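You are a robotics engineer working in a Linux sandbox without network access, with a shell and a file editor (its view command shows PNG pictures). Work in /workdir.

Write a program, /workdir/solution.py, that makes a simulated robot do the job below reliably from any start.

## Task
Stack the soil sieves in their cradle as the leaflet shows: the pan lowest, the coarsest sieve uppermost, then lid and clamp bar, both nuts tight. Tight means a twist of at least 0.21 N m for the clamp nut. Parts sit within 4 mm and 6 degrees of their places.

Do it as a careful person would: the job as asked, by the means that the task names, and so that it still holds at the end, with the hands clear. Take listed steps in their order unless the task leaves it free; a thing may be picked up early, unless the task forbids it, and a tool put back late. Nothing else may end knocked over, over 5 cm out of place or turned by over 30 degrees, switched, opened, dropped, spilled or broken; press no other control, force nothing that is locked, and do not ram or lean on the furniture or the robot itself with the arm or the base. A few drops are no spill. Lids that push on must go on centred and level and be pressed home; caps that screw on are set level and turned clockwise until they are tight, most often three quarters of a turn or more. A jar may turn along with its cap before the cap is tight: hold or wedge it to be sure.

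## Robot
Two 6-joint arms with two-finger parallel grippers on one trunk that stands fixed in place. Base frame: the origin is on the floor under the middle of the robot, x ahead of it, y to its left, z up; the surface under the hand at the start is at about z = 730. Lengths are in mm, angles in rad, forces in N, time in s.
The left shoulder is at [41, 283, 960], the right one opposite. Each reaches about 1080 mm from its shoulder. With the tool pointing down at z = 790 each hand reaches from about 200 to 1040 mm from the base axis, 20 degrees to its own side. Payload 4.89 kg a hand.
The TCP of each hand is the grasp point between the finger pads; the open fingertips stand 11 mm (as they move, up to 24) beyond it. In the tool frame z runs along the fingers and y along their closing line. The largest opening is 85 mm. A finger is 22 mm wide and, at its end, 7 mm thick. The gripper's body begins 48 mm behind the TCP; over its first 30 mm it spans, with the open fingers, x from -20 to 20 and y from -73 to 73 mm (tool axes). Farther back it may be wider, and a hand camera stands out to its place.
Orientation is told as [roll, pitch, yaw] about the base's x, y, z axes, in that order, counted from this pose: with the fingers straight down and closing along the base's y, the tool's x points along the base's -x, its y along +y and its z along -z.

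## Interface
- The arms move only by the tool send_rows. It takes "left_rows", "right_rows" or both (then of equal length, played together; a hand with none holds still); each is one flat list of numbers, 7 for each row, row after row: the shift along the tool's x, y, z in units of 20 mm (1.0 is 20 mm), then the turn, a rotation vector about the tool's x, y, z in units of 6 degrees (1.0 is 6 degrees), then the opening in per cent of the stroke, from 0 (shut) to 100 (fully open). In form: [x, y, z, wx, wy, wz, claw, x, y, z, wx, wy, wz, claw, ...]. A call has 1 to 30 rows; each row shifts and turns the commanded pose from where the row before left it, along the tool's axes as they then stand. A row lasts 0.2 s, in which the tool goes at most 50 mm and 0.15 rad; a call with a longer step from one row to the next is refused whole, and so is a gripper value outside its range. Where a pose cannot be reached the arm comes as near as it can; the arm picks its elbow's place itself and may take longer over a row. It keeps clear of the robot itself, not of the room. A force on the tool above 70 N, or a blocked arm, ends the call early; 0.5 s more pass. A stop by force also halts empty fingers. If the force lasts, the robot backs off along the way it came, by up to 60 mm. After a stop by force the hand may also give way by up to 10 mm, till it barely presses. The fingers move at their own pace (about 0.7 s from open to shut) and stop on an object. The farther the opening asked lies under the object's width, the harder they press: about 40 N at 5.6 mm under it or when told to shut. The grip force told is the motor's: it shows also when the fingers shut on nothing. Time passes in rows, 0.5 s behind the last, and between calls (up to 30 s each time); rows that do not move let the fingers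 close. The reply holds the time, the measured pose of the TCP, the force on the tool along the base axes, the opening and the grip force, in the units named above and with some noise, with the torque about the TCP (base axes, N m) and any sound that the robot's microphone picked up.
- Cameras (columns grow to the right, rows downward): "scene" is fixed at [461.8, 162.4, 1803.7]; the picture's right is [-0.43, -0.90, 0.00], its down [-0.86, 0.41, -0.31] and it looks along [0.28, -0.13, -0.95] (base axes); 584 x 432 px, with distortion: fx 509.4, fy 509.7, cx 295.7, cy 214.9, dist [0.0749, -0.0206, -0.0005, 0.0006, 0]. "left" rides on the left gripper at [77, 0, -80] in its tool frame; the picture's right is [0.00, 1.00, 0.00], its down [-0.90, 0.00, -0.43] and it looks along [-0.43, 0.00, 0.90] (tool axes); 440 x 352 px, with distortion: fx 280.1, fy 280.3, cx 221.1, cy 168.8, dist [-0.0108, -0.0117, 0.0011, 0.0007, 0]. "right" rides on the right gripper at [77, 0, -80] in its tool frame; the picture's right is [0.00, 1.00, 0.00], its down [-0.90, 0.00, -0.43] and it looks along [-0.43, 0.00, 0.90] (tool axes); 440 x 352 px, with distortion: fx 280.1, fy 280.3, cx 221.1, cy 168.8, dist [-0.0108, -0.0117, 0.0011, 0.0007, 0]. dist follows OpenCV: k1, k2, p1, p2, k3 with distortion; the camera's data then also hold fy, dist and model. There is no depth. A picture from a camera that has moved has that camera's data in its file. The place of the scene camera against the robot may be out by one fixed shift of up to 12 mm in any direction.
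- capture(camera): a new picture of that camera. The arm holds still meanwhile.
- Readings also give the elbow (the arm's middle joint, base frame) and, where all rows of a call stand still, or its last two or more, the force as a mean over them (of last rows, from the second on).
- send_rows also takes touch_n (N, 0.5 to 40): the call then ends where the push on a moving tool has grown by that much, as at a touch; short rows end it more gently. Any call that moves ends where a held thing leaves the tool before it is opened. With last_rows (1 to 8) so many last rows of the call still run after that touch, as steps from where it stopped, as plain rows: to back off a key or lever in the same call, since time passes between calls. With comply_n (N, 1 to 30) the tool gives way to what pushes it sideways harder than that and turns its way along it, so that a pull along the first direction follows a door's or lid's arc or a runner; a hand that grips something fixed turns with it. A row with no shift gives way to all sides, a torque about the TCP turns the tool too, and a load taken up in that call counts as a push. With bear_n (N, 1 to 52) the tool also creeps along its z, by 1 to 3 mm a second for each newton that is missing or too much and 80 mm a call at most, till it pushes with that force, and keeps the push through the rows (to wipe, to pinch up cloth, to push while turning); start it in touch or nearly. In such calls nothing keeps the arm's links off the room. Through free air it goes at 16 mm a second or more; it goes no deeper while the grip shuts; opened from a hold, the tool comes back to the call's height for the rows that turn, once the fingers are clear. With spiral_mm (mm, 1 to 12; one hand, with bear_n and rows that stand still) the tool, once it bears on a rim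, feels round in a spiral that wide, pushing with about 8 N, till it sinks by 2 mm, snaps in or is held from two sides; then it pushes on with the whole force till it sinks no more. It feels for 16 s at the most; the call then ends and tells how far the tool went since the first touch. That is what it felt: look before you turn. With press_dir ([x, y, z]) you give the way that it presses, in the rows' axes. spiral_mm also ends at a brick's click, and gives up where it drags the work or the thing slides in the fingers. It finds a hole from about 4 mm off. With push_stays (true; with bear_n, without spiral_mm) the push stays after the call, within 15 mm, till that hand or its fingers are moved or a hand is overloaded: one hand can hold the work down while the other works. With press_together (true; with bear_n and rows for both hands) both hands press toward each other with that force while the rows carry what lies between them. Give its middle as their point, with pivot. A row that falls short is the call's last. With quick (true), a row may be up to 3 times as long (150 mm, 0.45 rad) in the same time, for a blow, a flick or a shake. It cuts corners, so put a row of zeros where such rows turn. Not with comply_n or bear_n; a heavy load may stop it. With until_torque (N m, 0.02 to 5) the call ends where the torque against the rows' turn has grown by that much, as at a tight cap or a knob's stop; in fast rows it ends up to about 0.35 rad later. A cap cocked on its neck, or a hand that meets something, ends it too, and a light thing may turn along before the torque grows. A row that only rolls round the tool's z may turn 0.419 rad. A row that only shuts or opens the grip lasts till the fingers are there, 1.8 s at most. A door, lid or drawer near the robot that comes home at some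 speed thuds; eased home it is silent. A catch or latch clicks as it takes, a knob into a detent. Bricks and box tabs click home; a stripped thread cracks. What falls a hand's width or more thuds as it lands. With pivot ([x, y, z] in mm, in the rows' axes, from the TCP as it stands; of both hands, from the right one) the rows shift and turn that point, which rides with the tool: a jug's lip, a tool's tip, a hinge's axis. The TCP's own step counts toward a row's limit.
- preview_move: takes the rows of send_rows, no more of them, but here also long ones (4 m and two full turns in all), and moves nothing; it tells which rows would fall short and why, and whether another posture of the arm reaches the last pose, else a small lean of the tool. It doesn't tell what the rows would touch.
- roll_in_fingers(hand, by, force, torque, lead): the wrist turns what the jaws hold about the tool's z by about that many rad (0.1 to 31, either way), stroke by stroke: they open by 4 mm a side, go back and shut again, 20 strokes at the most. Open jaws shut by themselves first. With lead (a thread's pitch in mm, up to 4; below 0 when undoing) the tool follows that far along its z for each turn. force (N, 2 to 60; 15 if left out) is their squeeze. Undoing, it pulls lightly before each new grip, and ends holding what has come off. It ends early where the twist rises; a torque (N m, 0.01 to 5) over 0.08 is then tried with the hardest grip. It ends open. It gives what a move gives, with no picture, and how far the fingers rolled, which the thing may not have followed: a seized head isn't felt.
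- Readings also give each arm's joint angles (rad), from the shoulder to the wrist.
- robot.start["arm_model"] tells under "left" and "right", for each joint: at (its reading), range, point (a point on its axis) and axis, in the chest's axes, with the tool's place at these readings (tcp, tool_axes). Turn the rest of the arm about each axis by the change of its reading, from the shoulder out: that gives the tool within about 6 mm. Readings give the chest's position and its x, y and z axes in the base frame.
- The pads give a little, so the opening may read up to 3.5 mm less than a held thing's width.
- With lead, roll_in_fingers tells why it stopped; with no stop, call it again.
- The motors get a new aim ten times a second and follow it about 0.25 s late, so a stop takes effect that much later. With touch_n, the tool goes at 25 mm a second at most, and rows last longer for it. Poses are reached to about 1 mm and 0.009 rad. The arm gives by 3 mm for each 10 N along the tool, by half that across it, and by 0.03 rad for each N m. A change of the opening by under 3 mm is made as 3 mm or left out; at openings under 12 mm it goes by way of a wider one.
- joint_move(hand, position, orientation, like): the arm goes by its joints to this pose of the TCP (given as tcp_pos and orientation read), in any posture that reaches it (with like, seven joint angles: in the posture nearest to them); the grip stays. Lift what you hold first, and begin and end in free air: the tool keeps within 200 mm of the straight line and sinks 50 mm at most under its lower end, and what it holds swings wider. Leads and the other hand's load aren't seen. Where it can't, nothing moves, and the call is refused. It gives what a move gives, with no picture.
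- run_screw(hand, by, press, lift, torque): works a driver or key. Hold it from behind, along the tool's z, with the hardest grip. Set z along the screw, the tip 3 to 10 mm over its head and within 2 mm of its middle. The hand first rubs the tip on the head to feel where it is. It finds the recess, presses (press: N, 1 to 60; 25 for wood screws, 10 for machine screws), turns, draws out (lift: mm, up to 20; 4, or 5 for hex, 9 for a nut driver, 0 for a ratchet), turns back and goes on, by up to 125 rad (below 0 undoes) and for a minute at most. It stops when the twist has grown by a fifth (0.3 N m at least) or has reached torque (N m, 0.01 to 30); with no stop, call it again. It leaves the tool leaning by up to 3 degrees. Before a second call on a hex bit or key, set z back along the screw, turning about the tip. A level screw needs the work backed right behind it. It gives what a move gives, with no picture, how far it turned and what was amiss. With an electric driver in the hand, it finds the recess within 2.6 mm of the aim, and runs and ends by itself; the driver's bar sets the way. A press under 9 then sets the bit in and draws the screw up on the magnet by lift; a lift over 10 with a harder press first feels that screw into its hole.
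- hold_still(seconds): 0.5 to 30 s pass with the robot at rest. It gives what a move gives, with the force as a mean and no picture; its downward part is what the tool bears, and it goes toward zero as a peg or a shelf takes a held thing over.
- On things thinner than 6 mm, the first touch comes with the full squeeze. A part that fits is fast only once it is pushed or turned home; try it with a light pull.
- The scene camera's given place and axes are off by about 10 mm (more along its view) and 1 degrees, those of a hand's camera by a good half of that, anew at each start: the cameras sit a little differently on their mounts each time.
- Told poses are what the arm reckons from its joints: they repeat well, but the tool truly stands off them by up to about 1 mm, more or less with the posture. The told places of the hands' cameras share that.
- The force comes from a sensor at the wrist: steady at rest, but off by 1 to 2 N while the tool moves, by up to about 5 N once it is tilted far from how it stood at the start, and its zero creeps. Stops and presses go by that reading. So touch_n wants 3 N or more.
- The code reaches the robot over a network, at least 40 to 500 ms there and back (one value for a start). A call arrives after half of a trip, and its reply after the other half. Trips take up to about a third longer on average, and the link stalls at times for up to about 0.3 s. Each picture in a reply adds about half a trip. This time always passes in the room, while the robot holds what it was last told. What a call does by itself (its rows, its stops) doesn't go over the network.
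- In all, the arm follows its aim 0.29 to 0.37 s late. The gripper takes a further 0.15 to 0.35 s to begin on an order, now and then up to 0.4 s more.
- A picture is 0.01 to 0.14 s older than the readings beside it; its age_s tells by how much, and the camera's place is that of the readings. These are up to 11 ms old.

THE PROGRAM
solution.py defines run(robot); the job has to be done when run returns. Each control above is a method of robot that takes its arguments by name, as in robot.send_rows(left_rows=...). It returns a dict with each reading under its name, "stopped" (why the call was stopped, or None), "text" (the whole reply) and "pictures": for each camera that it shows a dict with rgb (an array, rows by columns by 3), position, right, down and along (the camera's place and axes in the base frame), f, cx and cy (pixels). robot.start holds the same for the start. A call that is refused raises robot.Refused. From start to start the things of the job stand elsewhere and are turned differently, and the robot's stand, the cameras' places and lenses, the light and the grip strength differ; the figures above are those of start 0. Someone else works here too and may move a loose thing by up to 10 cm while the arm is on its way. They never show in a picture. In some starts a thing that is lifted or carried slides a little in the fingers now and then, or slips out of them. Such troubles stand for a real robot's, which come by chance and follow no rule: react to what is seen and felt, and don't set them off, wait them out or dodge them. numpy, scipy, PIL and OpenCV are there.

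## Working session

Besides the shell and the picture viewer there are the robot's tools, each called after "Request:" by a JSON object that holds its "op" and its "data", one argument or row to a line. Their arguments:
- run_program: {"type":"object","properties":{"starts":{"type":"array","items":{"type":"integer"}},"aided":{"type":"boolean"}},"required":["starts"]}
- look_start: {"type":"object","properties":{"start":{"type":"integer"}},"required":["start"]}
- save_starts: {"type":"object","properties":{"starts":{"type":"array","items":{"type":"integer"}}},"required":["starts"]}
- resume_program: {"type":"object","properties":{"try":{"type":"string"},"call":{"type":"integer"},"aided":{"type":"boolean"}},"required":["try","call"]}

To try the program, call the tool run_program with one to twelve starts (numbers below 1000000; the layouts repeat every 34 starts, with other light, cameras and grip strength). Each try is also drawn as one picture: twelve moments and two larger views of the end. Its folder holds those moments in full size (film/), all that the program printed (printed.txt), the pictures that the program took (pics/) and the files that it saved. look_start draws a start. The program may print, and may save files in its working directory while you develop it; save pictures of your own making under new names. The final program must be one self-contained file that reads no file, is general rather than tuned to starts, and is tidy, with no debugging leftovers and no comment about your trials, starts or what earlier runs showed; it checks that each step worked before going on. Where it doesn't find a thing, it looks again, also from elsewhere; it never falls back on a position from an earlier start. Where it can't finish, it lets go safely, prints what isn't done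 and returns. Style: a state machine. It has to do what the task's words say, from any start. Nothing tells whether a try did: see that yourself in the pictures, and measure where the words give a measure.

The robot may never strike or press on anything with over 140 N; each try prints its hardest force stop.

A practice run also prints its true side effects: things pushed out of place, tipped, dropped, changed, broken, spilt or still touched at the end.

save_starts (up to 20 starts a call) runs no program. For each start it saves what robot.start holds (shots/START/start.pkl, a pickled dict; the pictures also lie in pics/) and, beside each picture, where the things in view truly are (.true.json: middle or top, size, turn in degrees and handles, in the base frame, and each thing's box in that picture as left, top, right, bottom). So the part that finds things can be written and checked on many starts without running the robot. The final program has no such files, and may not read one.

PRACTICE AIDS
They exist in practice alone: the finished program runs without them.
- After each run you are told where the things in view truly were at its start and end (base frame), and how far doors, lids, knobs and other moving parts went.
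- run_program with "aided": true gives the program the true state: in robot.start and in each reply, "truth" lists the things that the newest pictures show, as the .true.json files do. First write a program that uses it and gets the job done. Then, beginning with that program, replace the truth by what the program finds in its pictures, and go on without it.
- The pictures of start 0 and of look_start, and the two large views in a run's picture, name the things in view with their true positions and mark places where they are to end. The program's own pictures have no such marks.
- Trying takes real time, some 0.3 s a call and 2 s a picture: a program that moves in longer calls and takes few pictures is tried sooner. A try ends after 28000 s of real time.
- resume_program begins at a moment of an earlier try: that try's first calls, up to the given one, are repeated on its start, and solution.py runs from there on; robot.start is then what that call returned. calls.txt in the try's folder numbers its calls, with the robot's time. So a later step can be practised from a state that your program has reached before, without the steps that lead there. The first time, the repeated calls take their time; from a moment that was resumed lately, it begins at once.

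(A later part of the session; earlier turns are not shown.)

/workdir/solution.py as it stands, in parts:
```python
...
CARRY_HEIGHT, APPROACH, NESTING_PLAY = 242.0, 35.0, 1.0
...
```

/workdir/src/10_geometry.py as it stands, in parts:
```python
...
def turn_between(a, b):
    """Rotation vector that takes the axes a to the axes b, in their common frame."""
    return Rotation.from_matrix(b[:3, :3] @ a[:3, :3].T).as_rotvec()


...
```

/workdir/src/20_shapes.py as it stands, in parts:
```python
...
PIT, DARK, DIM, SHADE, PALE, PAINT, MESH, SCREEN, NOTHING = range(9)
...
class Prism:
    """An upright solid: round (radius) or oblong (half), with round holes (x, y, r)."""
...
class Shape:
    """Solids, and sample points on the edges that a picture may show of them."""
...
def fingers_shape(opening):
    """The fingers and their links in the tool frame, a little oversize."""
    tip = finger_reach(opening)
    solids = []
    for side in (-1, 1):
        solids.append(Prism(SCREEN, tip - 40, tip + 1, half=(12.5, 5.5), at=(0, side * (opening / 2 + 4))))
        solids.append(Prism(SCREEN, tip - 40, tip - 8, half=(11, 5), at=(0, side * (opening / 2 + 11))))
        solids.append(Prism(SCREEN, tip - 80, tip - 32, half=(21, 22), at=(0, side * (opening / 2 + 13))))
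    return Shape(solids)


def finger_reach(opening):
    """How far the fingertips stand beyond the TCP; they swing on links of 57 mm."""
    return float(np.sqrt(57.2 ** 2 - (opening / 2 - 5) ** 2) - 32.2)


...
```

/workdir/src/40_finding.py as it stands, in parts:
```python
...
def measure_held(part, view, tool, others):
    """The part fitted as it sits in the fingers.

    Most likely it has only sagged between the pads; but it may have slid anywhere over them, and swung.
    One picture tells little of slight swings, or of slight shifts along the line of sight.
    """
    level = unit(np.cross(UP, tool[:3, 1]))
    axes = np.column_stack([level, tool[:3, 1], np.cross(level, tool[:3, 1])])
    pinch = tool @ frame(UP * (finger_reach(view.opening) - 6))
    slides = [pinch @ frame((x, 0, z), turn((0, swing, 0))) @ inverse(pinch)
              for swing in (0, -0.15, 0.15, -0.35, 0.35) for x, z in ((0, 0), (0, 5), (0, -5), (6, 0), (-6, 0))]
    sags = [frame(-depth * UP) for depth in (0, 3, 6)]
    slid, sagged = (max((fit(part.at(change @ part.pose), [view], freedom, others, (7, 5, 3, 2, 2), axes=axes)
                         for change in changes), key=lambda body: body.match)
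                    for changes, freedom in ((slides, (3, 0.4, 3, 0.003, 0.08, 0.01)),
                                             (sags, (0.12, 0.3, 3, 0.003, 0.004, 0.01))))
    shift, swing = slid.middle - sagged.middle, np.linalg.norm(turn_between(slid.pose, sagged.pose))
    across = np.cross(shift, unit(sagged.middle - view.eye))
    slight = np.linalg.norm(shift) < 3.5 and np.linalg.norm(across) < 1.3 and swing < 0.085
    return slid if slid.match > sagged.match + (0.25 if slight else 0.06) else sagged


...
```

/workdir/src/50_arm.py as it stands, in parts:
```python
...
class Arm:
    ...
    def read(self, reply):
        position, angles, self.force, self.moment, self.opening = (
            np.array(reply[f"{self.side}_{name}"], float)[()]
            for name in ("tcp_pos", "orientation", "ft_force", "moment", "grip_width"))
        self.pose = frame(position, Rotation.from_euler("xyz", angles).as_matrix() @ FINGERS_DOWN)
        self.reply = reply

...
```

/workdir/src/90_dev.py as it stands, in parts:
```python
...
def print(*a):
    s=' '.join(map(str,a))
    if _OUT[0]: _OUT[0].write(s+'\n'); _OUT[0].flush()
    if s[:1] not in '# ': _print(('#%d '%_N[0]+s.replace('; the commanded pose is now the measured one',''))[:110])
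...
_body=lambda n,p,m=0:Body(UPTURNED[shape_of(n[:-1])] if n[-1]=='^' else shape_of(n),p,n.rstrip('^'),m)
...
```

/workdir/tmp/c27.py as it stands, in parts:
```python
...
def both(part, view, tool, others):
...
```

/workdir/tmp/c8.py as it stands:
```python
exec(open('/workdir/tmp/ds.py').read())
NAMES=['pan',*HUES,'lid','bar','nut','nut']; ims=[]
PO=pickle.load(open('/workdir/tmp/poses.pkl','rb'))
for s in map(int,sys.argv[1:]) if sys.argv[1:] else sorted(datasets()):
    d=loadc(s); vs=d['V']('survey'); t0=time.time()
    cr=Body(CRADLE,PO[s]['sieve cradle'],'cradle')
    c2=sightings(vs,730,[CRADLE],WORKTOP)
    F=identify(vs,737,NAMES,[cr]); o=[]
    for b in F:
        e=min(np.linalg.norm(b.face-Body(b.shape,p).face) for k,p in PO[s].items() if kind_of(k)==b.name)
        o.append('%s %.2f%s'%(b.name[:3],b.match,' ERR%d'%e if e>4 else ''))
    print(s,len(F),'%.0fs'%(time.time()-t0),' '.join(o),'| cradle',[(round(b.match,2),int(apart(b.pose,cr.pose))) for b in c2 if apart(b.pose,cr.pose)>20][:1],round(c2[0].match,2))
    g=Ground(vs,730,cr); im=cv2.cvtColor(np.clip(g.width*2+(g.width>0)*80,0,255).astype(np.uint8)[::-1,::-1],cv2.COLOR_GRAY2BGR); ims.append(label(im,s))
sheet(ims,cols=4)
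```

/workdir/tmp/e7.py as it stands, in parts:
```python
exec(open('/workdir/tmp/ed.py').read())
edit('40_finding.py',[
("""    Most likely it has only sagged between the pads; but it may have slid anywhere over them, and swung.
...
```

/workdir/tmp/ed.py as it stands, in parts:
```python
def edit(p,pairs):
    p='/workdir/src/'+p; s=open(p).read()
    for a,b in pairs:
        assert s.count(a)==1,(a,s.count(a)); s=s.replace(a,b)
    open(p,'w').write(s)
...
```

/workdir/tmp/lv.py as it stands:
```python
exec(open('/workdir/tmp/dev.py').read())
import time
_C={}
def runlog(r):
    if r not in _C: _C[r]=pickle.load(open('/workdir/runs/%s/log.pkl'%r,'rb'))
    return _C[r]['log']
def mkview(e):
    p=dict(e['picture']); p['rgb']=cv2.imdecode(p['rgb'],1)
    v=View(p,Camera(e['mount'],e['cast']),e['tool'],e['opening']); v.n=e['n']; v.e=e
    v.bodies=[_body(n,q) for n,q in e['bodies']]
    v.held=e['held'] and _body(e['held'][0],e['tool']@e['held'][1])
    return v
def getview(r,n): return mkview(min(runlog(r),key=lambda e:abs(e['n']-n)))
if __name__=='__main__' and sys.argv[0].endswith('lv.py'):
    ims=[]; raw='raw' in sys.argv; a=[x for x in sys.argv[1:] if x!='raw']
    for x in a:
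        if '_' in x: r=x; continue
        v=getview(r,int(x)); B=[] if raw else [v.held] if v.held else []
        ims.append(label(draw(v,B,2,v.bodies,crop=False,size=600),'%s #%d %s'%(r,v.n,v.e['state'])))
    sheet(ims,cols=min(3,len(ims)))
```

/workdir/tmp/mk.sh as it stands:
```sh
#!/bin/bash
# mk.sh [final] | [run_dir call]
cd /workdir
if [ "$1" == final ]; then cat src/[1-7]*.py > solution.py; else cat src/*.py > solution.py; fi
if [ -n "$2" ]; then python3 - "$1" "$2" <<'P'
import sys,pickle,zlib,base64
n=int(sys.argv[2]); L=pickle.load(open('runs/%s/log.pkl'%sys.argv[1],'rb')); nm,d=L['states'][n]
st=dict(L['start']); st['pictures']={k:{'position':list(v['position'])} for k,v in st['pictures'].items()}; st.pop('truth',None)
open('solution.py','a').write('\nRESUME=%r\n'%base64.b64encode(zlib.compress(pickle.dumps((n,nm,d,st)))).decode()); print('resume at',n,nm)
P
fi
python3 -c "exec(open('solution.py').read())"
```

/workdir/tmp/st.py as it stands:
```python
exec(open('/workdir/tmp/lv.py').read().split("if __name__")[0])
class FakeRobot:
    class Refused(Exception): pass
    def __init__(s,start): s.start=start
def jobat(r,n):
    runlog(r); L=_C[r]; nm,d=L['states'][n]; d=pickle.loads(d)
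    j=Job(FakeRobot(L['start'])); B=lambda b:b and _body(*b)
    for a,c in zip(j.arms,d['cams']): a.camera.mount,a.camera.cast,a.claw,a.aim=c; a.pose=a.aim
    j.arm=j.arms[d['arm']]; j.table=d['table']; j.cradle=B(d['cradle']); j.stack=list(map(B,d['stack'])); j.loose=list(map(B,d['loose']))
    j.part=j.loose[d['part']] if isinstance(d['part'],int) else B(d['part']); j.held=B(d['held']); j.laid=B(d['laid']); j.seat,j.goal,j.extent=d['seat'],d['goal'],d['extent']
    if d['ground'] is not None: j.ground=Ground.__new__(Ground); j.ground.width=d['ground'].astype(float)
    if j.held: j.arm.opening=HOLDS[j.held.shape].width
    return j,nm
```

```bash
cd /workdir && grep -n -A16 "======== lid" runs/028_start35/log.txt | sed 's/  */ /g' | cut -c1-140; grep -A12 "======== nut" runs/028_start46/log.txt | sed 's/  */ /g' | cut -c1-140 | head -14; python3 - <<'EOF'
exec(open('/workdir/tmp/st.py').read())
print([(e['n'],e['state']) for e in runlog('028_start35') if e['held'] and e['held'][0]=='lid'])
print([(e['n'],e['state']) for e in runlog('028_start46') if e['held'] and e['held'][0]=='nut'])
EOF
```

```text
127:#407 t710 c0 r choose -> INSPECT ======== lid
128- seen lid: [ 665.4 -430.2 737.9] t0.2 y-0 m0.77 (2 views)
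129-#407 t725 c3 r inspect -> GRASP 
130- grip [ 665.3 -430.4 776.8] t0.2 y-15 rel tilt 0 twist -1 slack 324 gap 304
131- seen lid: [ 665.4 -430.2 737.9] t0.2 y-0 m0.76 (3 views)
132- feel_in True off [-0.3 -0.4 0.4] w18.1 F[ 0.5 -0.6 1.5]
133-#413 t741 c3 r grasp -> CARRY held [ 1.4 0.4 -38.5] t8.5 y15 m0.74 w18.1
134- climb at [ 820.5 -198.5 824.3]
135-#422 t754 c1 r carry -> LINE_UP goal [785.9 -52.6 928.3] t8.5 y20 twist 2 slack 45
136- base purple sieve shift [0.2 0.9 0. ] m0.52
137-#428 t754 c1 r line_up -> CARRY held [ 0.8 0.2 -38.1] t2.4 y15 m0.87 w18.1
138-#429 t757 c0 r carry -> LINE_UP goal [782.5 -53.6 928.2] t2.4 y20 twist 2 slack 77
139- base purple sieve shift [-0.3 -0.4 -0. ] m0.87
140-#431 t757 c1 r line_up -> SET_DOWN held [ 0.8 0.1 -38.1] t2.3 y15 m0.80 w18.1
141- ! #434 [782.1 -52.8 928.8] F[ 0.2 -1.2 1.4] w18.1: stopped in row 7 (right hand): touch
142- height 0.7 off [ 0.7 -0.2] F[ 0.2 -1.2 1.4]
143-#432 t765 c0 r set_down -> CHECK 
#433 t889 c0 r choose -> INSPECT ======== nut
 seen nut: [ 915.3 -218.6 738.3] t2.2 y0 m0.81 (2 views)
#433 t902 c2 r inspect -> GRASP 
 grip [ 916.3 -218. 767.4] t2.2 y0 rel tilt 0 twist -4 slack 37 gap 91
 seen nut: [ 915.4 -218.4 738.3] t1.7 y0 m0.81 (3 views)
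 feel_in True off [-0.9 -0.5 -0.1] w29.6 F[-0.4 -0.8 1.1]
#439 t920 c2 r grasp -> CARRY held [ -0.2 0.2 -26.2] t2.3 y0 m0.88 w29.6
 climb at [ 849.3 -156.9 812.1]
#449 t932 c1 r carry -> LINE_UP goal [ 756.2 -115.7 946.6] t2.3 y15 twist 2 slack 120
 base bar shift [ 0. -0.1 -0. ] m0.80
#455 t932 c1 r line_up -> SET_DOWN held [ 0.3 0.3 -27.7] t0.4 y0 m0.96 w29.6
 ! #458 [ 754.1 -116.3 953.1] F[-1.3 -1. 1.1] w29.6: stopped in row 5 (right hand): touch
 ! #459 [ 754.2 -116.2 953.3] F[-1.1 -0.9 1.5] w29.6: stopped in row 3 (right hand): touch
--
[(422, 'grasp'), (429, 'line_up'), (432, 'line_up')]
[(449, 'grasp'), (456, 'line_up'), (461, 'line_up'), (466, 'line_up'), (471, 'line_up'), (478, 'line_up'), (519, 'grasp'), (526, 'line_up'), (532, 'line_up')]
```

```bash
cd /workdir && python3 tmp/lv.py raw 028_start35 422 429 028_start46 449 && cp tmp/a.png tmp/b.png && python3 tmp/lv.py 028_start35 422 429 028_start46 449 && python3 -c "
import cv2,numpy as np
cv2.imwrite('tmp/a.png',np.vstack([cv2.imread('tmp/b.png'),cv2.imread('tmp/a.png')]))"
```

```text
(no output)
```

View /workdir/tmp/a.png

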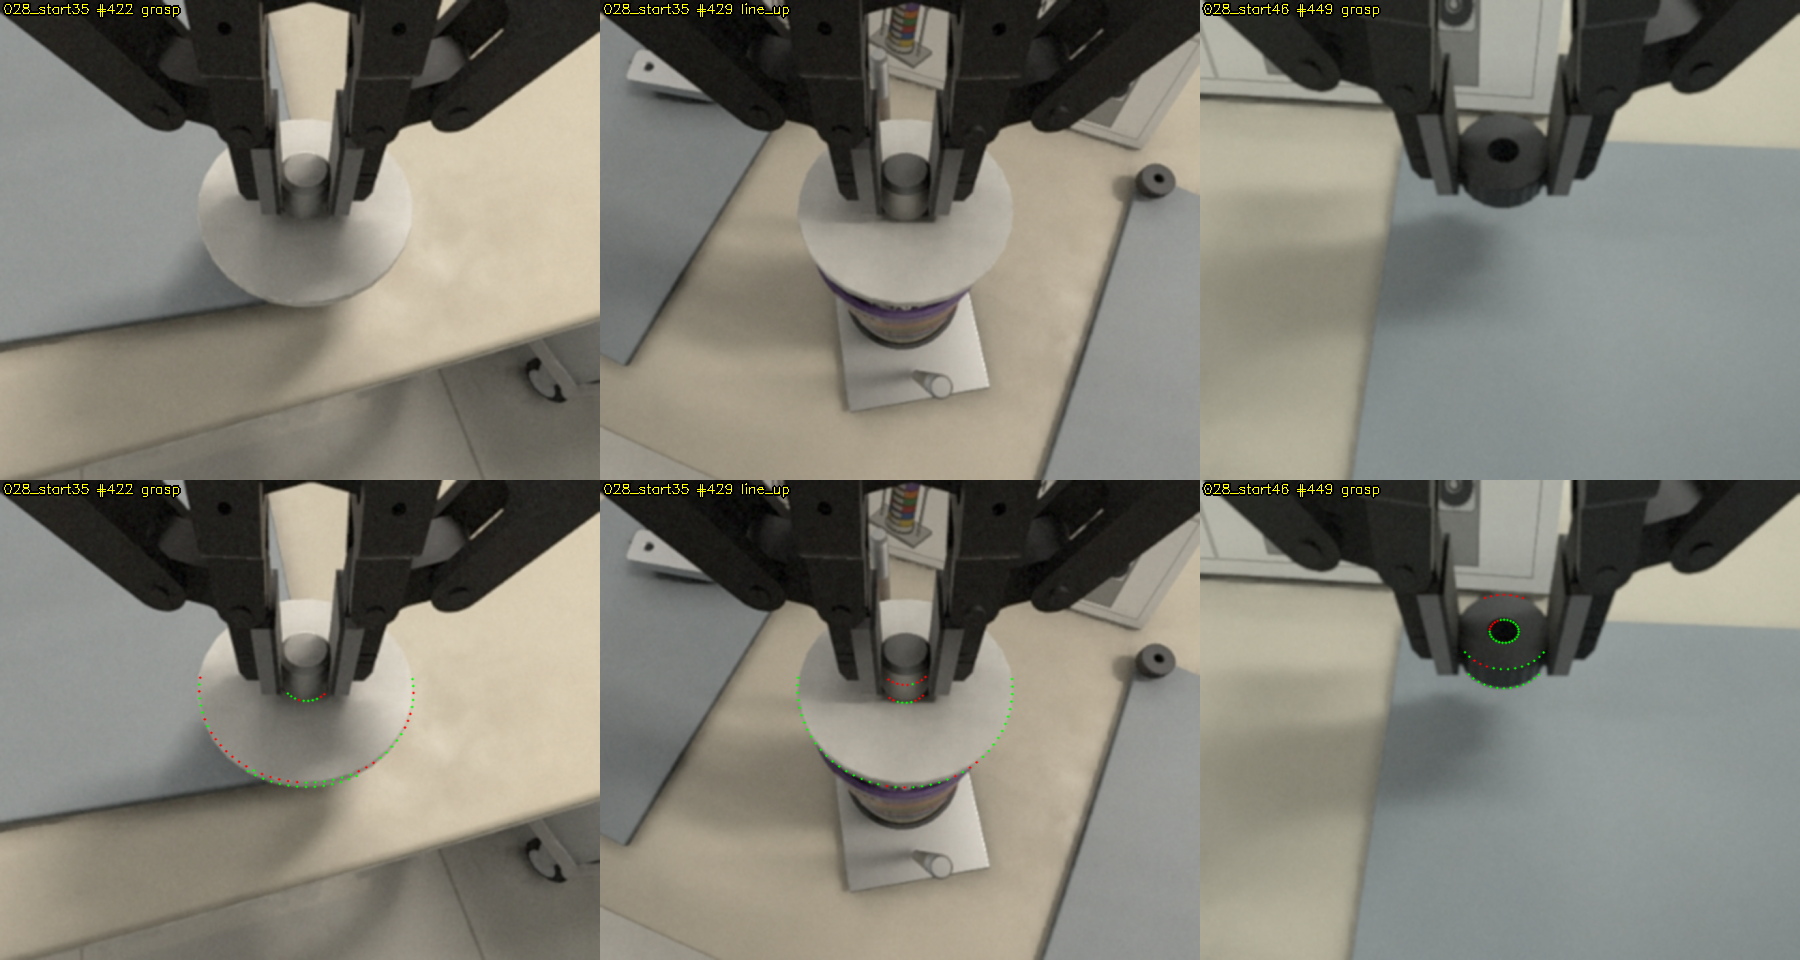

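```bash
cd /workdir && cat > tmp/c28.py <<'EOF'
exec(open('/workdir/tmp/c27.py').read().split("if __name__")[0])
old=fingers_shape
@lru_cache(maxsize=None)
def new(opening):
    tip, inner, outer = finger_reach(opening), 0.39 * opening, opening / 2 + 35
    solids = []
    for side in (-1, 1):
        solids.append(Prism(SCREEN, tip - 40, tip + 1, half=(12.5, 5.5), at=(0, side * (opening / 2 + 4))))
        solids.append(Prism(SCREEN, tip - 40, tip - 8, half=(11, 5), at=(0, side * (opening / 2 + 11))))
        solids.append(Prism(SCREEN, tip - 80, tip - 32, half=(21, (outer - inner) / 2), at=(0, side * (outer + inner) / 2)))
    return Shape(solids)
for pat in sys.argv[1:]:
   for f in sorted(glob.glob('runs/%s/log.pkl'%pat)):
    r=f.split('/')[1]; prior=None
    for e in runlog(r):
        if e['held'] and e['state'] in('grasp','line_up') and e['held'][0] in('lid','nut','bar'):
            if e['state']=='grasp': prior=e['held'][1]; k=0
            k+=1
            if k>2: continue
            out=[]
            for fingers_shape in (old,new):
                v=mkview(e); part=_body(e['held'][0],e['tool']@prior); others=[_body(*b) for b in e['bodies']]
                a,b=both(part,v,e['tool'],others)
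                out+=[b.match,a.match-b.match,np.degrees(np.linalg.norm(turn_between(a.pose,b.pose))),np.linalg.norm(a.middle-b.middle),(b.pose-part.pose)[2,3]]
            print(r,e['n'],part.name,*['%.2f'%x for x in out],flush=True)
    _C.clear()
EOF
(OMP_NUM_THREADS=1 python3 tmp/c28.py '026_*' '019_start1?' > tmp/o1.txt 2>&1 &  OMP_NUM_THREADS=1 python3 tmp/c28.py '027_*' '028_*' > tmp/o2.txt 2>&1; wait); python3 - <<'EOF'
import numpy as np
np.set_printoptions(precision=2,suppress=True,linewidth=200)
R=[l.split() for f in('tmp/o1.txt','tmp/o2.txt') for l in open(f)]
for k in('lid','bar','nut'):
    A=np.array([[float(x) for x in r[3:]] for r in R if r[2]==k])
    print(k,len(A),'(sag match, gain, swing, shift, dz) old | new');print(' mean',A.mean(0));print(' min ',A.min(0));print(' max ',A.max(0))
for r in R:
    if float(r[4])>.06 or float(r[9])>.06: print(*r)
EOF
```

```text
lid 52 (sag match, gain, swing, shift, dz) old | new
 mean [ 0.75  0.04  1.51  0.64  0.04  0.81  0.02  0.21  0.42 -0.02]
 min  [ 0.62 -0.    0.    0.06 -3.03  0.69  0.    0.01  0.04 -2.69]
 max  [ 0.9   0.22 10.91  2.25  1.1   0.92  0.2   1.74  1.39  0.95]
bar 54 (sag match, gain, swing, shift, dz) old | new
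 mean [ 0.73  0.06  1.21  0.99 -0.2   0.73  0.05  1.25  1.02 -0.16]
 min  [ 0.65 -0.01  0.05  0.15 -5.7   0.66 -0.01  0.02  0.11 -5.87]
 max  [0.82 0.17 4.14 2.81 1.63 0.81 0.14 4.3  2.39 1.6 ]
nut 100 (sag match, gain, swing, shift, dz) old | new
 mean [0.88 0.03 1.04 1.83 0.11 0.88 0.03 1.17 1.52 0.08]
 min  [ 0.42 -0.03  0.03  0.16 -1.98  0.46 -0.02  0.04  0.22 -1.95]
 max  [0.96 0.35 4.61 4.21 2.99 0.95 0.33 4.57 4.24 3.04]
026_start0 424 bar 0.67 0.07 0.17 1.02 0.12 0.68 0.06 0.07 1.19 0.14
026_start11 441 lid 0.65 0.22 1.67 1.61 -3.03 0.69 0.20 1.74 1.39 -2.69
026_start13 362 lid 0.70 0.12 1.74 1.59 -0.38 0.79 0.06 0.45 1.14 -0.40
026_start13 402 bar 0.75 0.11 3.05 0.28 1.63 0.79 0.07 2.68 0.65 1.60
026_start13 446 nut 0.81 0.08 1.69 2.99 -0.22 0.82 0.07 2.21 2.27 -0.33
026_start13 535 nut 0.86 0.07 1.24 2.44 -0.06 0.88 0.05 1.11 2.08 -0.06
026_start17 450 bar 0.71 0.08 0.61 1.02 0.06 0.71 0.06 0.59 1.02 0.06
026_start19 483 bar 0.68 0.09 0.15 0.77 -0.32 0.70 0.08 0.07 0.95 -0.27
026_start20 436 bar 0.65 0.17 2.61 1.75 0.40 0.69 0.14 2.90 1.44 0.39
026_start20 443 bar 0.78 0.08 0.58 1.81 0.34 0.80 0.07 2.56 1.79 0.37
026_start22 364 lid 0.69 0.16 0.52 1.44 -0.24 0.79 0.11 0.31 1.17 -0.03
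019_start12 409 bar 0.68 0.10 0.63 1.04 -0.07 0.68 0.08 0.81 1.01 0.18
019_start12 413 bar 0.68 0.12 0.83 0.94 -0.14 0.69 0.07 0.83 1.02 0.03
019_start12 446 nut 0.80 0.09 1.66 2.62 -0.01 0.79 0.05 0.82 2.26 -0.07
019_start12 503 nut 0.84 0.10 4.34 1.08 0.71 0.79 0.15 4.36 0.83 0.58
019_start15 431 bar 0.73 0.12 2.81 1.66 0.02 0.75 0.08 2.87 1.91 -0.18
019_start15 464 bar 0.77 0.07 2.65 1.54 -0.71 0.76 0.07 2.39 1.65 -0.74
019_start15 468 bar 0.74 0.07 2.46 1.94 -0.51 0.72 0.05 0.36 0.52 -0.48
019_start16 400 lid 0.75 0.08 0.31 1.19 -0.24 0.80 0.04 0.17 0.70 -0.25
019_start16 435 bar 0.72 0.09 2.69 1.73 -0.22 0.72 0.09 2.76 1.75 -0.25
019_start16 439 bar 0.68 0.07 0.40 1.12 -3.44 0.73 0.03 1.02 0.99 -3.20
019_start18 534 bar 0.69 0.09 4.14 1.20 0.04 0.69 0.07 4.07 1.21 0.07
019_start18 563 bar 0.66 0.10 4.02 1.15 0.22 0.66 0.09 4.04 1.25 0.18
019_start18 567 bar 0.68 0.10 2.96 1.61 -0.05 0.67 0.10 3.02 1.72 -0.10
027_start39 445 bar 0.71 0.04 0.26 0.67 0.28 0.73 0.08 0.55 1.81 0.22
027_start40 457 bar 0.73 0.11 2.82 2.31 0.66 0.74 0.10 2.83 2.25 0.64
027_start43 492 bar 0.68 0.09 1.55 2.81 -2.08 0.68 0.10 1.43 2.39 -1.58
027_start43 499 bar 0.72 0.08 1.48 1.13 -5.70 0.72 0.09 1.43 1.95 -5.87
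027_start44 458 bar 0.76 0.07 2.57 1.22 -0.69 0.76 0.03 2.61 1.11 -0.65
027_start44 465 bar 0.67 0.11 0.74 0.66 -4.13 0.71 0.07 1.12 0.46 -3.38
027_start46 358 lid 0.66 0.12 1.39 1.17 -0.36 0.76 0.06 0.49 0.96 -0.42
027_start46 399 bar 0.67 0.07 0.55 1.65 -0.03 0.68 0.06 0.42 1.65 0.01
027_start46 437 nut 0.75 0.13 1.54 3.32 -0.01 0.76 0.06 1.26 3.31 -0.14
027_start46 510 nut 0.42 0.35 3.45 1.02 2.11 0.46 0.33 4.22 0.87 2.69
027_start46 517 nut 0.89 0.06 2.58 1.32 1.75 0.87 0.08 2.80 1.05 1.62
027_start51 492 bar 0.73 0.08 3.03 1.04 -0.26 0.73 0.07 3.25 1.02 -0.24
027_start51 498 bar 0.73 0.08 3.96 0.65 -0.93 0.74 0.07 4.01 0.72 -0.97
028_start35 422 lid 0.62 0.11 8.52 1.25 -0.16 0.74 0.05 0.04 0.16 0.15
028_start40 437 bar 0.77 0.08 2.71 2.34 0.32 0.78 0.06 2.65 2.24 0.27
028_start46 449 nut 0.77 0.11 1.80 2.91 0.27 0.77 0.04 1.53 2.84 0.19
028_start46 526 nut 0.87 0.07 2.90 1.00 1.47 0.85 0.08 3.07 0.71 1.32
```

```bash
cd /workdir && cat > tmp/e8.py <<'EOF'
exec(open('/workdir/tmp/ed.py').read())
edit('20_shapes.py',[
("""    tip = finger_reach(opening)
    solids = []
""","""    tip, inner, outer = finger_reach(opening), 0.39 * opening, opening / 2 + 35
    solids = []
"""),
("""        solids.append(Prism(SCREEN, tip - 40, tip + 1, half=(12.5, 5.5), at=(0, side * (opening / 2 + 4))))
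        solids.append(Prism(SCREEN, tip - 40, tip - 8, half=(11, 5), at=(0, side * (opening / 2 + 11))))
        solids.append(Prism(SCREEN, tip - 80, tip - 32, half=(21, 22), at=(0, side * (opening / 2 + 13))))
""","""        solids += [Prism(SCREEN, tip - 40, tip + 1, half=(12.5, 5.5), at=(0, side * (opening / 2 + 4))),
                   Prism(SCREEN, tip - 40, tip - 8, half=(11, 5), at=(0, side * (opening / 2 + 11))),
                   Prism(SCREEN, tip - 80, tip - 32, half=(21, (outer - inner) / 2),
                         at=(0, side * (outer + inner) / 2))]
""")])
edit('40_finding.py',[("(0.25 if slight else 0.06)","(0.18 if slight else 0.06)")])
EOF
python3 tmp/e8.py && tmp/mk.sh && grep -c "inner, outer\|0.18 if slight\|NESTING_PLAY" solution.py && python3 -c "import solution" && timeout 550 python3 tmp/c8.py 2>&1 | tail -16 | cut -c1-200
```

```text
4
```

```bash
cd /workdir && cat tmp/c8.py; cat tmp/dev.py | head -12; rm -rf __pycache__
```

```text
exec(open('/workdir/tmp/ds.py').read())
NAMES=['pan',*HUES,'lid','bar','nut','nut']; ims=[]
PO=pickle.load(open('/workdir/tmp/poses.pkl','rb'))
for s in map(int,sys.argv[1:]) if sys.argv[1:] else sorted(datasets()):
    d=loadc(s); vs=d['V']('survey'); t0=time.time()
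    cr=Body(CRADLE,PO[s]['sieve cradle'],'cradle')
    c2=sightings(vs,730,[CRADLE],WORKTOP)
    F=identify(vs,737,NAMES,[cr]); o=[]
    for b in F:
        e=min(np.linalg.norm(b.face-Body(b.shape,p).face) for k,p in PO[s].items() if kind_of(k)==b.name)
        o.append('%s %.2f%s'%(b.name[:3],b.match,' ERR%d'%e if e>4 else ''))
    print(s,len(F),'%.0fs'%(time.time()-t0),' '.join(o),'| cradle',[(round(b.match,2),int(apart(b.pose,cr.pose))) for b in c2 if apart(b.pose,cr.pose)>20][:1],round(c2[0].match,2))
    g=Ground(vs,730,cr); im=cv2.cvtColor(np.clip(g.width*2+(g.width>0)*80,0,255).astype(np.uint8)[::-1,::-1],cv2.COLOR_GRAY2BGR); ims.append(label(im,s))
sheet(ims,cols=4)
import pickle,glob,sys,json
for f in sorted(glob.glob('/workdir/src/[0-7]*.py')): exec(compile(open(f).read(),f,'exec'),globals())
np.set_printoptions(precision=3,suppress=True,linewidth=160)
CAM_IN_TOOL=None
def loadpic(f):
    r=pickle.load(open(f,'rb')); (c,p),=r['pictures'].items(); return c,p,r
def told_mount(start,h):
    p=start[h] if h in start else start['pictures'][h]
    cam=frame(p['position'],Rotation.from_matrix(np.column_stack([p[k] for k in('right','down','along')])).as_matrix())
    tool=frame(start[h+'_tcp_pos'],Rotation.from_euler('xyz',start[h+'_orientation']).as_matrix()@FINGERS_DOWN)
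    return inverse(tool)@cam
def oldview(f,mounts,start,opening=85):
```

Request:
{"op": "run_program", "data": {
  "starts": [35,46,37,47,48,49,50,52,55,57]
}}

```text
start 35: the program ran to its end; ended at 1398 s after 641 calls; force stops 0; side effects: none; picture: runs/029_start35/film.png
truly, at the start (base frame, mm): sieve cradle middle [860.0, -37.0, 827.0], turned 51.0 degrees; sieve pan middle [838.0, 368.0, 748.0], turned -110.0 degrees; yellow soil sieve middle [678.0, -309.0, 752.0], turned -163.0 degrees; blue soil sieve middle [810.0, 132.0, 752.0], turned -95.0 degrees; red soil sieve middle [850.0, -426.0, 752.0], turned 137.0 degrees; green soil sieve middle [679.0, 278.0, 752.0], turned -147.0 degrees; orange soil sieve middle [829.0, -274.0, 752.0], turned -103.0 degrees; purple soil sieve middle [698.0, 137.0, 752.0], turned 68.0 degrees; sieve lid middle [665.0, -431.0, 752.0], turned -45.0 degrees; clamp bar middle [911.0, 179.0, 750.0], turned -79.0 degrees; clamp nut middle [967.0, -316.0, 741.0], turned 13.0 degrees; clamp nut middle [951.0, -232.0, 746.0], turned -73.0 degrees; clamp board middle [804.0, -330.0, 734.0], turned -95.0 degrees; sieve board middle [807.0, 244.0, 737.0], turned -94.0 degrees
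truly, at the end (base frame, mm): sieve cradle middle [782.0, -54.0, 827.0], turned 30.0 degrees; sieve pan middle [782.0, -54.0, 753.0], turned -144.0 degrees; yellow soil sieve middle [781.0, -54.0, 772.0], turned -178.0 degrees; blue soil sieve middle [781.0, -54.0, 794.0], turned -99.0 degrees; red soil sieve middle [781.0, -54.0, 816.0], turned 136.0 degrees; green soil sieve middle [782.0, -54.0, 837.0], turned -167.0 degrees; orange soil sieve middle [782.0, -55.0, 859.0], turned -118.0 degrees; purple soil sieve middle [782.0, -55.0, 881.0], turned 71.0 degrees; sieve lid middle [782.0, -55.0, 904.0], turned -10.0 degrees; clamp bar middle [782.0, -55.0, 906.0], turned 30.0 degrees; clamp nut middle [839.0, -22.0, 920.0], turned 120.0 degrees; clamp nut middle [725.0, -87.0, 920.0], turned 52.0 degrees; clamp board middle [804.0, -330.0, 734.0], turned -95.0 degrees
#641 done: the sieves are stacked and clamped

start 46: the program ran to its end; ended at 1572 s after 669 calls; force stops 0; side effects: none; picture: runs/029_start46/film.png
truly, at the start (base frame, mm): sieve cradle middle [743.0, -51.0, 827.0], turned 100.0 degrees; sieve pan middle [814.0, 371.0, 749.0], turned -86.0 degrees; yellow soil sieve middle [678.0, -242.0, 752.0], turned 76.0 degrees; blue soil sieve middle [751.0, 217.0, 752.0], turned 94.0 degrees; red soil sieve middle [833.0, -347.0, 752.0], turned -86.0 degrees; green soil sieve middle [691.0, 407.0, 752.0], turned -99.0 degrees; orange soil sieve middle [835.0, -231.0, 752.0], turned -99.0 degrees; purple soil sieve middle [646.0, 249.0, 751.0], turned -90.0 degrees; sieve lid middle [718.0, -345.0, 752.0], turned -91.0 degrees; clamp bar middle [957.0, 323.0, 743.0], turned -156.0 degrees; clamp nut middle [916.0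, -218.0, 746.0], turned -158.0 degrees; clamp nut middle [916.0, -419.0, 742.0], turned -30.0 degrees; clamp board middle [814.0, -288.0, 734.0], turned -91.0 degrees; sieve board middle [798.0, 312.0, 737.0], turned -86.0 degrees
truly, at the end (base frame, mm): sieve cradle middle [743.0, -51.0, 827.0], turned 100.0 degrees; sieve pan middle [743.0, -51.0, 753.0], turned -116.0 degrees; yellow soil sieve middle [742.0, -51.0, 772.0], turned 127.0 degrees; blue soil sieve middle [743.0, -51.0, 794.0], turned 64.0 degrees; red soil sieve middle [743.0, -50.0, 816.0], turned -35.0 degrees; green soil sieve middle [743.0, -50.0, 837.0], turned -144.0 degrees; orange soil sieve middle [743.0, -50.0, 859.0], turned -49.0 degrees; purple soil sieve middle [743.0, -50.0, 881.0], turned -130.0 degrees; sieve lid middle [743.0, -50.0, 904.0], turned -36.0 degrees; clamp bar middle [742.0, -51.0, 906.0], turned 100.0 degrees; clamp nut middle [755.0, -116.0, 920.0], turned -54.0 degrees; clamp nut middle [731.0, 14.0, 920.0], turned 142.0 degrees; sieve board middle [798.0, 312.0, 737.0], turned -86.0 degrees; clamp board middle [814.0, -288.0, 734.0], turned -91.0 degrees
#669 done: the sieves are stacked and clamped

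start 37: the program ran to its end; ended at 1232 s after 571 calls; force stops 0; side effects: none; picture: runs/029_start37/film.png
truly, at the start (base frame, mm): sieve cradle middle [763.0, -48.0, 827.0], turned 139.0 degrees; sieve pan middle [820.0, 274.0, 749.0], turned -94.0 degrees; yellow soil sieve middle [723.0, -240.0, 751.0], turned 147.0 degrees; blue soil sieve middle [811.0, 159.0, 752.0], turned -108.0 degrees; red soil sieve middle [908.0, -477.0, 752.0], turned 92.0 degrees; green soil sieve middle [675.0, 331.0, 752.0], turned -125.0 degrees; orange soil sieve middle [929.0, -232.0, 750.0], turned 95.0 degrees; purple soil sieve middle [683.0, 155.0, 752.0], turned -75.0 degrees; sieve lid middle [688.0, -429.0, 752.0], turned 94.0 degrees; clamp bar middle [913.0, 302.0, 747.0], turned -86.0 degrees; clamp nut middle [911.0, -360.0, 746.0], turned -75.0 degrees; clamp nut middle [830.0, -322.0, 746.0], turned -93.0 degrees; sieve board middle [795.0, 218.0, 737.0], turned -94.0 degrees; clamp board middle [814.0, -364.0, 734.0], turned -89.0 degrees
truly, at the end (base frame, mm): sieve cradle middle [763.0, -48.0, 827.0], turned 139.0 degrees; sieve pan middle [763.0, -49.0, 753.0], turned -95.0 degrees; yellow soil sieve middle [763.0, -48.0, 772.0], turned 140.0 degrees; blue soil sieve middle [763.0, -48.0, 794.0], turned -94.0 degrees; red soil sieve middle [763.0, -48.0, 816.0], turned 117.0 degrees; green soil sieve middle [763.0, -48.0, 838.0], turned -126.0 degrees; orange soil sieve middle [763.0, -48.0, 860.0], turned 105.0 degrees; purple soil sieve middle [763.0, -48.0, 882.0], turned -85.0 degrees; sieve lid middle [763.0, -48.0, 904.0], turned 110.0 degrees; clamp bar middle [763.0, -48.0, 907.0], turned 140.0 degrees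; clamp nut middle [713.0, -5.0, 921.0], turned -94.0 degrees; clamp nut middle [813.0, -91.0, 921.0], turned -80.0 degrees; clamp board middle [814.0, -364.0, 734.0], turned -89.0 degrees
#393 GRASP: stopped in row 5 (left hand): the held thing left the tool
#571 done: the sieves are stacked and clamped

start 47: the program ran to its end; ended at 1318 s after 564 calls; force stops 0; side effects: none; picture: runs/029_start47/film.png
truly, at the start (base frame, mm): sieve cradle middle [736.0, -72.0, 827.0], turned 156.0 degrees; sieve pan middle [842.0, 417.0, 749.0], turned -17.0 degrees; yellow soil sieve middle [654.0, -231.0, 752.0], turned 110.0 degrees; blue soil sieve middle [843.0, 206.0, 752.0], turned -119.0 degrees; red soil sieve middle [808.0, -356.0, 752.0], turned -85.0 degrees; green soil sieve middle [671.0, 418.0, 752.0], turned -18.0 degrees; orange soil sieve middle [808.0, -240.0, 752.0], turned -98.0 degrees; purple soil sieve middle [667.0, 228.0, 752.0], turned 125.0 degrees; sieve lid middle [690.0, -429.0, 751.0], turned -74.0 degrees; clamp bar middle [938.0, 330.0, 751.0], turned -89.0 degrees; clamp nut middle [913.0, -221.0, 746.0], turned -10.0 degrees; clamp nut middle [920.0, -290.0, 746.0], turned 165.0 degrees; clamp board middle [788.0, -298.0, 734.0], turned -90.0 degrees; sieve board middle [818.0, 328.0, 737.0], turned -89.0 degrees
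truly, at the end (base frame, mm): sieve cradle middle [736.0, -72.0, 827.0], turned 156.0 degrees; sieve pan middle [736.0, -71.0, 753.0], turned -96.0 degrees; yellow soil sieve middle [735.0, -72.0, 772.0], turned 126.0 degrees; blue soil sieve middle [735.0, -72.0, 794.0], turned -166.0 degrees; red soil sieve middle [735.0, -72.0, 816.0], turned -68.0 degrees; green soil sieve middle [736.0, -72.0, 838.0], turned -97.0 degrees; orange soil sieve middle [736.0, -72.0, 860.0], turned -84.0 degrees; purple soil sieve middle [736.0, -72.0, 882.0], turned 96.0 degrees; sieve lid middle [736.0, -71.0, 904.0], turned -43.0 degrees; clamp bar middle [736.0, -72.0, 907.0], turned 156.0 degrees; clamp nut middle [676.0, -45.0, 921.0], turned 7.0 degrees; clamp nut middle [796.0, -99.0, 921.0], turned 125.0 degrees; clamp board middle [788.0, -298.0, 734.0], turned -90.0 degrees; sieve board middle [818.0, 328.0, 737.0], turned -89.0 degrees
#564 done: the sieves are stacked and clamped

start 48: the program ran to its end; ended at 1505 s after 638 calls; force stops 0; side effects: none; picture: runs/029_start48/film.png
truly, at the start (base frame, mm): sieve cradle middle [883.0, -64.0, 827.0], turned 104.0 degrees; sieve pan middle [869.0, 329.0, 749.0], turned -128.0 degrees; yellow soil sieve middle [677.0, -305.0, 752.0], turned 90.0 degrees; blue soil sieve middle [807.0, 202.0, 752.0], turned 76.0 degrees; red soil sieve middle [798.0, -513.0, 752.0], turned 143.0 degrees; green soil sieve middle [705.0, 289.0, 752.0], turned -79.0 degrees; orange soil sieve middle [795.0, -302.0, 752.0], turned -170.0 degrees; purple soil sieve middle [693.0, 174.0, 752.0], turned -99.0 degrees; sieve lid middle [666.0, -472.0, 752.0], turned 177.0 degrees; clamp bar middle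 [899.0, 170.0, 751.0], turned -104.0 degrees; clamp nut middle [791.0, -382.0, 746.0], turned 34.0 degrees; clamp nut middle [893.0, -512.0, 746.0], turned -102.0 degrees; sieve board middle [793.0, 222.0, 737.0], turned -96.0 degrees; clamp board middle [800.0, -411.0, 734.0], turned -84.0 degrees
truly, at the end (base frame, mm): sieve cradle middle [811.0, -21.0, 827.0], turned 130.0 degrees; sieve pan middle [810.0, -20.0, 753.0], turned -137.0 degrees; yellow soil sieve middle [810.0, -20.0, 772.0], turned 90.0 degrees; blue soil sieve middle [810.0, -21.0, 794.0], turned 66.0 degrees; red soil sieve middle [810.0, -20.0, 816.0], turned 158.0 degrees; green soil sieve middle [811.0, -20.0, 837.0], turned -83.0 degrees; orange soil sieve middle [811.0, -20.0, 859.0], turned -140.0 degrees; purple soil sieve middle [810.0, -20.0, 881.0], turned -103.0 degrees; sieve lid middle [810.0, -21.0, 904.0], turned -170.0 degrees; clamp bar middle [810.0, -21.0, 906.0], turned 130.0 degrees; clamp nut middle [853.0, -71.0, 920.0], turned -155.0 degrees; clamp nut middle [768.0, 30.0, 920.0], turned 25.0 degrees; clamp board middle [800.0, -411.0, 734.0], turned -84.0 degrees
#638 done: the sieves are stacked and clamped

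start 49: the program ran to its end; ended at 1574 s after 722 calls; force stops 0; side effects: none; picture: runs/029_start49/film.png
truly, at the start (base frame, mm): sieve cradle middle [794.0, -138.0, 827.0], turned 120.0 degrees; sieve pan middle [817.0, 255.0, 749.0], turned -90.0 degrees; yellow soil sieve middle [647.0, -314.0, 752.0], turned 97.0 degrees; blue soil sieve middle [818.0, 139.0, 752.0], turned -104.0 degrees; red soil sieve middle [823.0, -513.0, 752.0], turned 180.0 degrees; green soil sieve middle [663.0, 293.0, 752.0], turned -137.0 degrees; orange soil sieve middle [815.0, -369.0, 752.0], turned -4.0 degrees; purple soil sieve middle [697.0, 78.0, 752.0], turned 88.0 degrees; sieve lid middle [671.0, -490.0, 752.0], turned -13.0 degrees; clamp bar middle [957.0, 216.0, 745.0], turned 76.0 degrees; clamp nut middle [905.0, -320.0, 746.0], turned 94.0 degrees; clamp nut middle [931.0, -525.0, 746.0], turned -51.0 degrees; sieve board middle [797.0, 196.0, 737.0], turned -90.0 degrees
truly, at the end (base frame, mm): sieve cradle middle [769.0, -78.0, 827.0], turned 121.0 degrees; sieve pan middle [769.0, -78.0, 753.0], turned -108.0 degrees; yellow soil sieve middle [769.0, -78.0, 772.0], turned 88.0 degrees; blue soil sieve middle [768.0, -78.0, 794.0], turned -108.0 degrees; red soil sieve middle [769.0, -77.0, 816.0], turned -174.0 degrees; green soil sieve middle [769.0, -77.0, 837.0], turned -151.0 degrees; orange soil sieve middle [769.0, -77.0, 859.0], turned -14.0 degrees; purple soil sieve middle [768.0, -77.0, 881.0], turned 78.0 degrees; sieve lid middle [769.0, -78.0, 904.0], turned -13.0 degrees; clamp bar middle [769.0, -78.0, 906.0], turned -59.0 degrees; clamp nut middle [803.0, -134.0, 920.0], turned -138.0 degrees;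 clamp nut middle [735.0, -21.0, 920.0], turned 30.0 degrees; clamp board middle [804.0, -412.0, 734.0], turned -88.0 degrees
#722 done: the sieves are stacked and clamped

start 50: the program ran to its end; ended at 1745 s after 667 calls; force stops 0; side effects: none; picture: runs/029_start50/film.png
truly, at the start (base frame, mm): sieve cradle middle [777.0, 108.0, 827.0], turned 65.0 degrees; sieve pan middle [817.0, 475.0, 748.0], turned -53.0 degrees; yellow soil sieve middle [689.0, -204.0, 752.0], turned 62.0 degrees; blue soil sieve middle [820.0, 292.0, 752.0], turned -104.0 degrees; red soil sieve middle [844.0, -380.0, 751.0], turned -166.0 degrees; green soil sieve middle [663.0, 450.0, 752.0], turned 39.0 degrees; orange soil sieve middle [822.0, -196.0, 752.0], turned -101.0 degrees; purple soil sieve middle [705.0, 292.0, 752.0], turned -93.0 degrees; sieve lid middle [687.0, -360.0, 752.0], turned 79.0 degrees; clamp bar middle [920.0, 350.0, 751.0], turned -90.0 degrees; clamp nut middle [926.0, -195.0, 746.0], turned 64.0 degrees; clamp nut middle [928.0, -346.0, 746.0], turned 101.0 degrees; sieve board middle [800.0, 350.0, 737.0], turned -90.0 degrees; clamp board middle [798.0, -253.0, 734.0], turned -93.0 degrees
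truly, at the end (base frame, mm): sieve cradle middle [731.0, 60.0, 827.0], turned 82.0 degrees; sieve pan middle [730.0, 60.0, 753.0], turned -116.0 degrees; yellow soil sieve middle [731.0, 60.0, 772.0], turned 93.0 degrees; blue soil sieve middle [731.0, 60.0, 794.0], turned -151.0 degrees; red soil sieve middle [731.0, 60.0, 816.0], turned -119.0 degrees; green soil sieve middle [731.0, 60.0, 838.0], turned -23.0 degrees; orange soil sieve middle [731.0, 59.0, 860.0], turned -70.0 degrees; purple soil sieve middle [731.0, 59.0, 882.0], turned -151.0 degrees; sieve lid middle [731.0, 59.0, 904.0], turned 116.0 degrees; clamp bar middle [731.0, 60.0, 907.0], turned 83.0 degrees; clamp nut middle [722.0, -6.0, 921.0], turned 35.0 degrees; clamp nut middle [740.0, 125.0, 921.0], turned -79.0 degrees; sieve board middle [800.0, 350.0, 737.0], turned -90.0 degrees; clamp board middle [798.0, -253.0, 734.0], turned -93.0 degrees
#667 done: the sieves are stacked and clamped

start 52: the program ran to its end; ended at 1538 s after 654 calls; force stops 0; side effects: none; picture: runs/029_start52/film.png
truly, at the start (base frame, mm): sieve cradle middle [919.0, 45.0, 827.0], turned -116.0 degrees; sieve pan middle [885.0, 349.0, 749.0], turned -89.0 degrees; yellow soil sieve middle [733.0, -179.0, 752.0], turned 24.0 degrees; blue soil sieve middle [898.0, 245.0, 752.0], turned 3.0 degrees; red soil sieve middle [841.0, -377.0, 752.0], turned 179.0 degrees; green soil sieve middle [758.0, 402.0, 752.0], turned -106.0 degrees; orange soil sieve middle [876.0, -208.0, 752.0], turned -97.0 degrees; purple soil sieve middle [746.0, 183.0, 752.0], turned 95.0 degrees; sieve lid middle [693.0, -348.0, 752.0], turned 177.0 degrees; clamp bar middle [975.0, 410.0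, 744.0], turned 99.0 degrees; clamp nut middle [948.0, -301.0, 746.0], turned -114.0 degrees; clamp nut middle [934.0, -386.0, 746.0], turned 85.0 degrees; clamp board middle [839.0, -273.0, 734.0], turned -89.0 degrees
truly, at the end (base frame, mm): sieve cradle middle [812.0, -1.0, 827.0], turned -57.0 degrees; sieve pan middle [812.0, -1.0, 753.0], turned -71.0 degrees; yellow soil sieve middle [812.0, -1.0, 772.0], turned 2.0 degrees; blue soil sieve middle [812.0, -2.0, 794.0], turned -10.0 degrees; red soil sieve middle [812.0, -2.0, 816.0], turned 171.0 degrees; green soil sieve middle [812.0, -2.0, 837.0], turned -132.0 degrees; orange soil sieve middle [812.0, -2.0, 859.0], turned -105.0 degrees; purple soil sieve middle [813.0, -1.0, 881.0], turned 88.0 degrees; sieve lid middle [812.0, -1.0, 904.0], turned 165.0 degrees; clamp bar middle [813.0, -2.0, 906.0], turned -57.0 degrees; clamp nut middle [776.0, 54.0, 920.0], turned 6.0 degrees; clamp nut middle [848.0, -57.0, 920.0], turned 171.0 degrees
#654 done: the sieves are stacked and clamped

start 55: the program ran to its end; ended at 1478 s after 688 calls; force stops 0; side effects: none; picture: runs/029_start55/film.png
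truly, at the start (base frame, mm): sieve cradle middle [835.0, -36.0, 827.0], turned -55.0 degrees; sieve pan middle [875.0, 328.0, 749.0], turned 151.0 degrees; yellow soil sieve middle [731.0, -270.0, 752.0], turned 164.0 degrees; blue soil sieve middle [889.0, 150.0, 752.0], turned -88.0 degrees; red soil sieve middle [858.0, -443.0, 752.0], turned -171.0 degrees; green soil sieve middle [697.0, 275.0, 752.0], turned -46.0 degrees; orange soil sieve middle [887.0, -228.0, 751.0], turned 96.0 degrees; purple soil sieve middle [725.0, 134.0, 752.0], turned -32.0 degrees; sieve lid middle [723.0, -389.0, 752.0], turned 1.0 degrees; clamp bar middle [1007.0, 301.0, 747.0], turned -114.0 degrees; clamp nut middle [960.0, -389.0, 746.0], turned -75.0 degrees; clamp nut middle [957.0, -482.0, 741.0], turned 171.0 degrees; clamp board middle [855.0, -355.0, 734.0], turned -88.0 degrees; sieve board middle [850.0, 250.0, 737.0], turned -90.0 degrees
truly, at the end (base frame, mm): sieve cradle middle [816.0, -11.0, 827.0], turned -57.0 degrees; sieve pan middle [815.0, -11.0, 753.0], turned 135.0 degrees; yellow soil sieve middle [815.0, -11.0, 772.0], turned 157.0 degrees; blue soil sieve middle [815.0, -10.0, 794.0], turned -87.0 degrees; red soil sieve middle [815.0, -11.0, 816.0], turned -158.0 degrees; green soil sieve middle [816.0, -11.0, 837.0], turned -62.0 degrees; orange soil sieve middle [816.0, -10.0, 859.0], turned 74.0 degrees; purple soil sieve middle [816.0, -10.0, 881.0], turned -37.0 degrees; sieve lid middle [816.0, -11.0, 904.0], turned -2.0 degrees; clamp bar middle [816.0, -10.0, 906.0], turned 123.0 degrees; clamp nut middle [780.0, 45.0, 920.0], turned 80.0 degrees; clamp nut middle [851.0, -66.0, 920.0], turned -13.0 degrees; clamp board middle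 [855.0, -355.0, 734.0], turned -88.0 degrees
#688 done: the sieves are stacked and clamped

start 57: the program ran to its end; ended at 1984 s after 770 calls; force stops 0; side effects: none; picture: runs/029_start57/film.png
truly, at the start (base frame, mm): sieve cradle middle [885.0, -137.0, 827.0], turned 65.0 degrees; sieve pan middle [855.0, 268.0, 749.0], turned -16.0 degrees; yellow soil sieve middle [762.0, -358.0, 752.0], turned -83.0 degrees; blue soil sieve middle [883.0, 124.0, 752.0], turned 57.0 degrees; red soil sieve middle [863.0, -470.0, 752.0], turned 3.0 degrees; green soil sieve middle [691.0, 323.0, 750.0], turned -145.0 degrees; orange soil sieve middle [877.0, -362.0, 752.0], turned -100.0 degrees; purple soil sieve middle [752.0, 114.0, 752.0], turned -27.0 degrees; sieve lid middle [737.0, -518.0, 752.0], turned 124.0 degrees; clamp bar middle [977.0, 224.0, 751.0], turned -83.0 degrees; clamp nut middle [1002.0, -436.0, 746.0], turned 11.0 degrees; clamp nut middle [972.0, -525.0, 746.0], turned 74.0 degrees; sieve board middle [858.0, 210.0, 737.0], turned -83.0 degrees
truly, at the end (base frame, mm): sieve cradle middle [804.0, -39.0, 827.0], turned 111.0 degrees; sieve pan middle [804.0, -39.0, 753.0], turned -40.0 degrees; yellow soil sieve middle [804.0, -38.0, 772.0], turned -104.0 degrees; blue soil sieve middle [804.0, -38.0, 794.0], turned 49.0 degrees; red soil sieve middle [804.0, -38.0, 816.0], turned 10.0 degrees; green soil sieve middle [803.0, -39.0, 837.0], turned 168.0 degrees; orange soil sieve middle [803.0, -39.0, 859.0], turned -118.0 degrees; purple soil sieve middle [803.0, -39.0, 881.0], turned -42.0 degrees; sieve lid middle [803.0, -39.0, 904.0], turned 110.0 degrees; clamp bar middle [804.0, -39.0, 906.0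], turned -69.0 degrees; clamp nut middle [779.0, 22.0, 920.0], turned -165.0 degrees; clamp nut middle [828.0, -101.0, 920.0], turned -178.0 degrees; clamp board middle [855.0, -419.0, 734.0], turned -92.0 degrees
#503 GRASP: stopped in row 5 (left hand): the held thing left the tool
#770 done: the sieves are stacked and clamped
```

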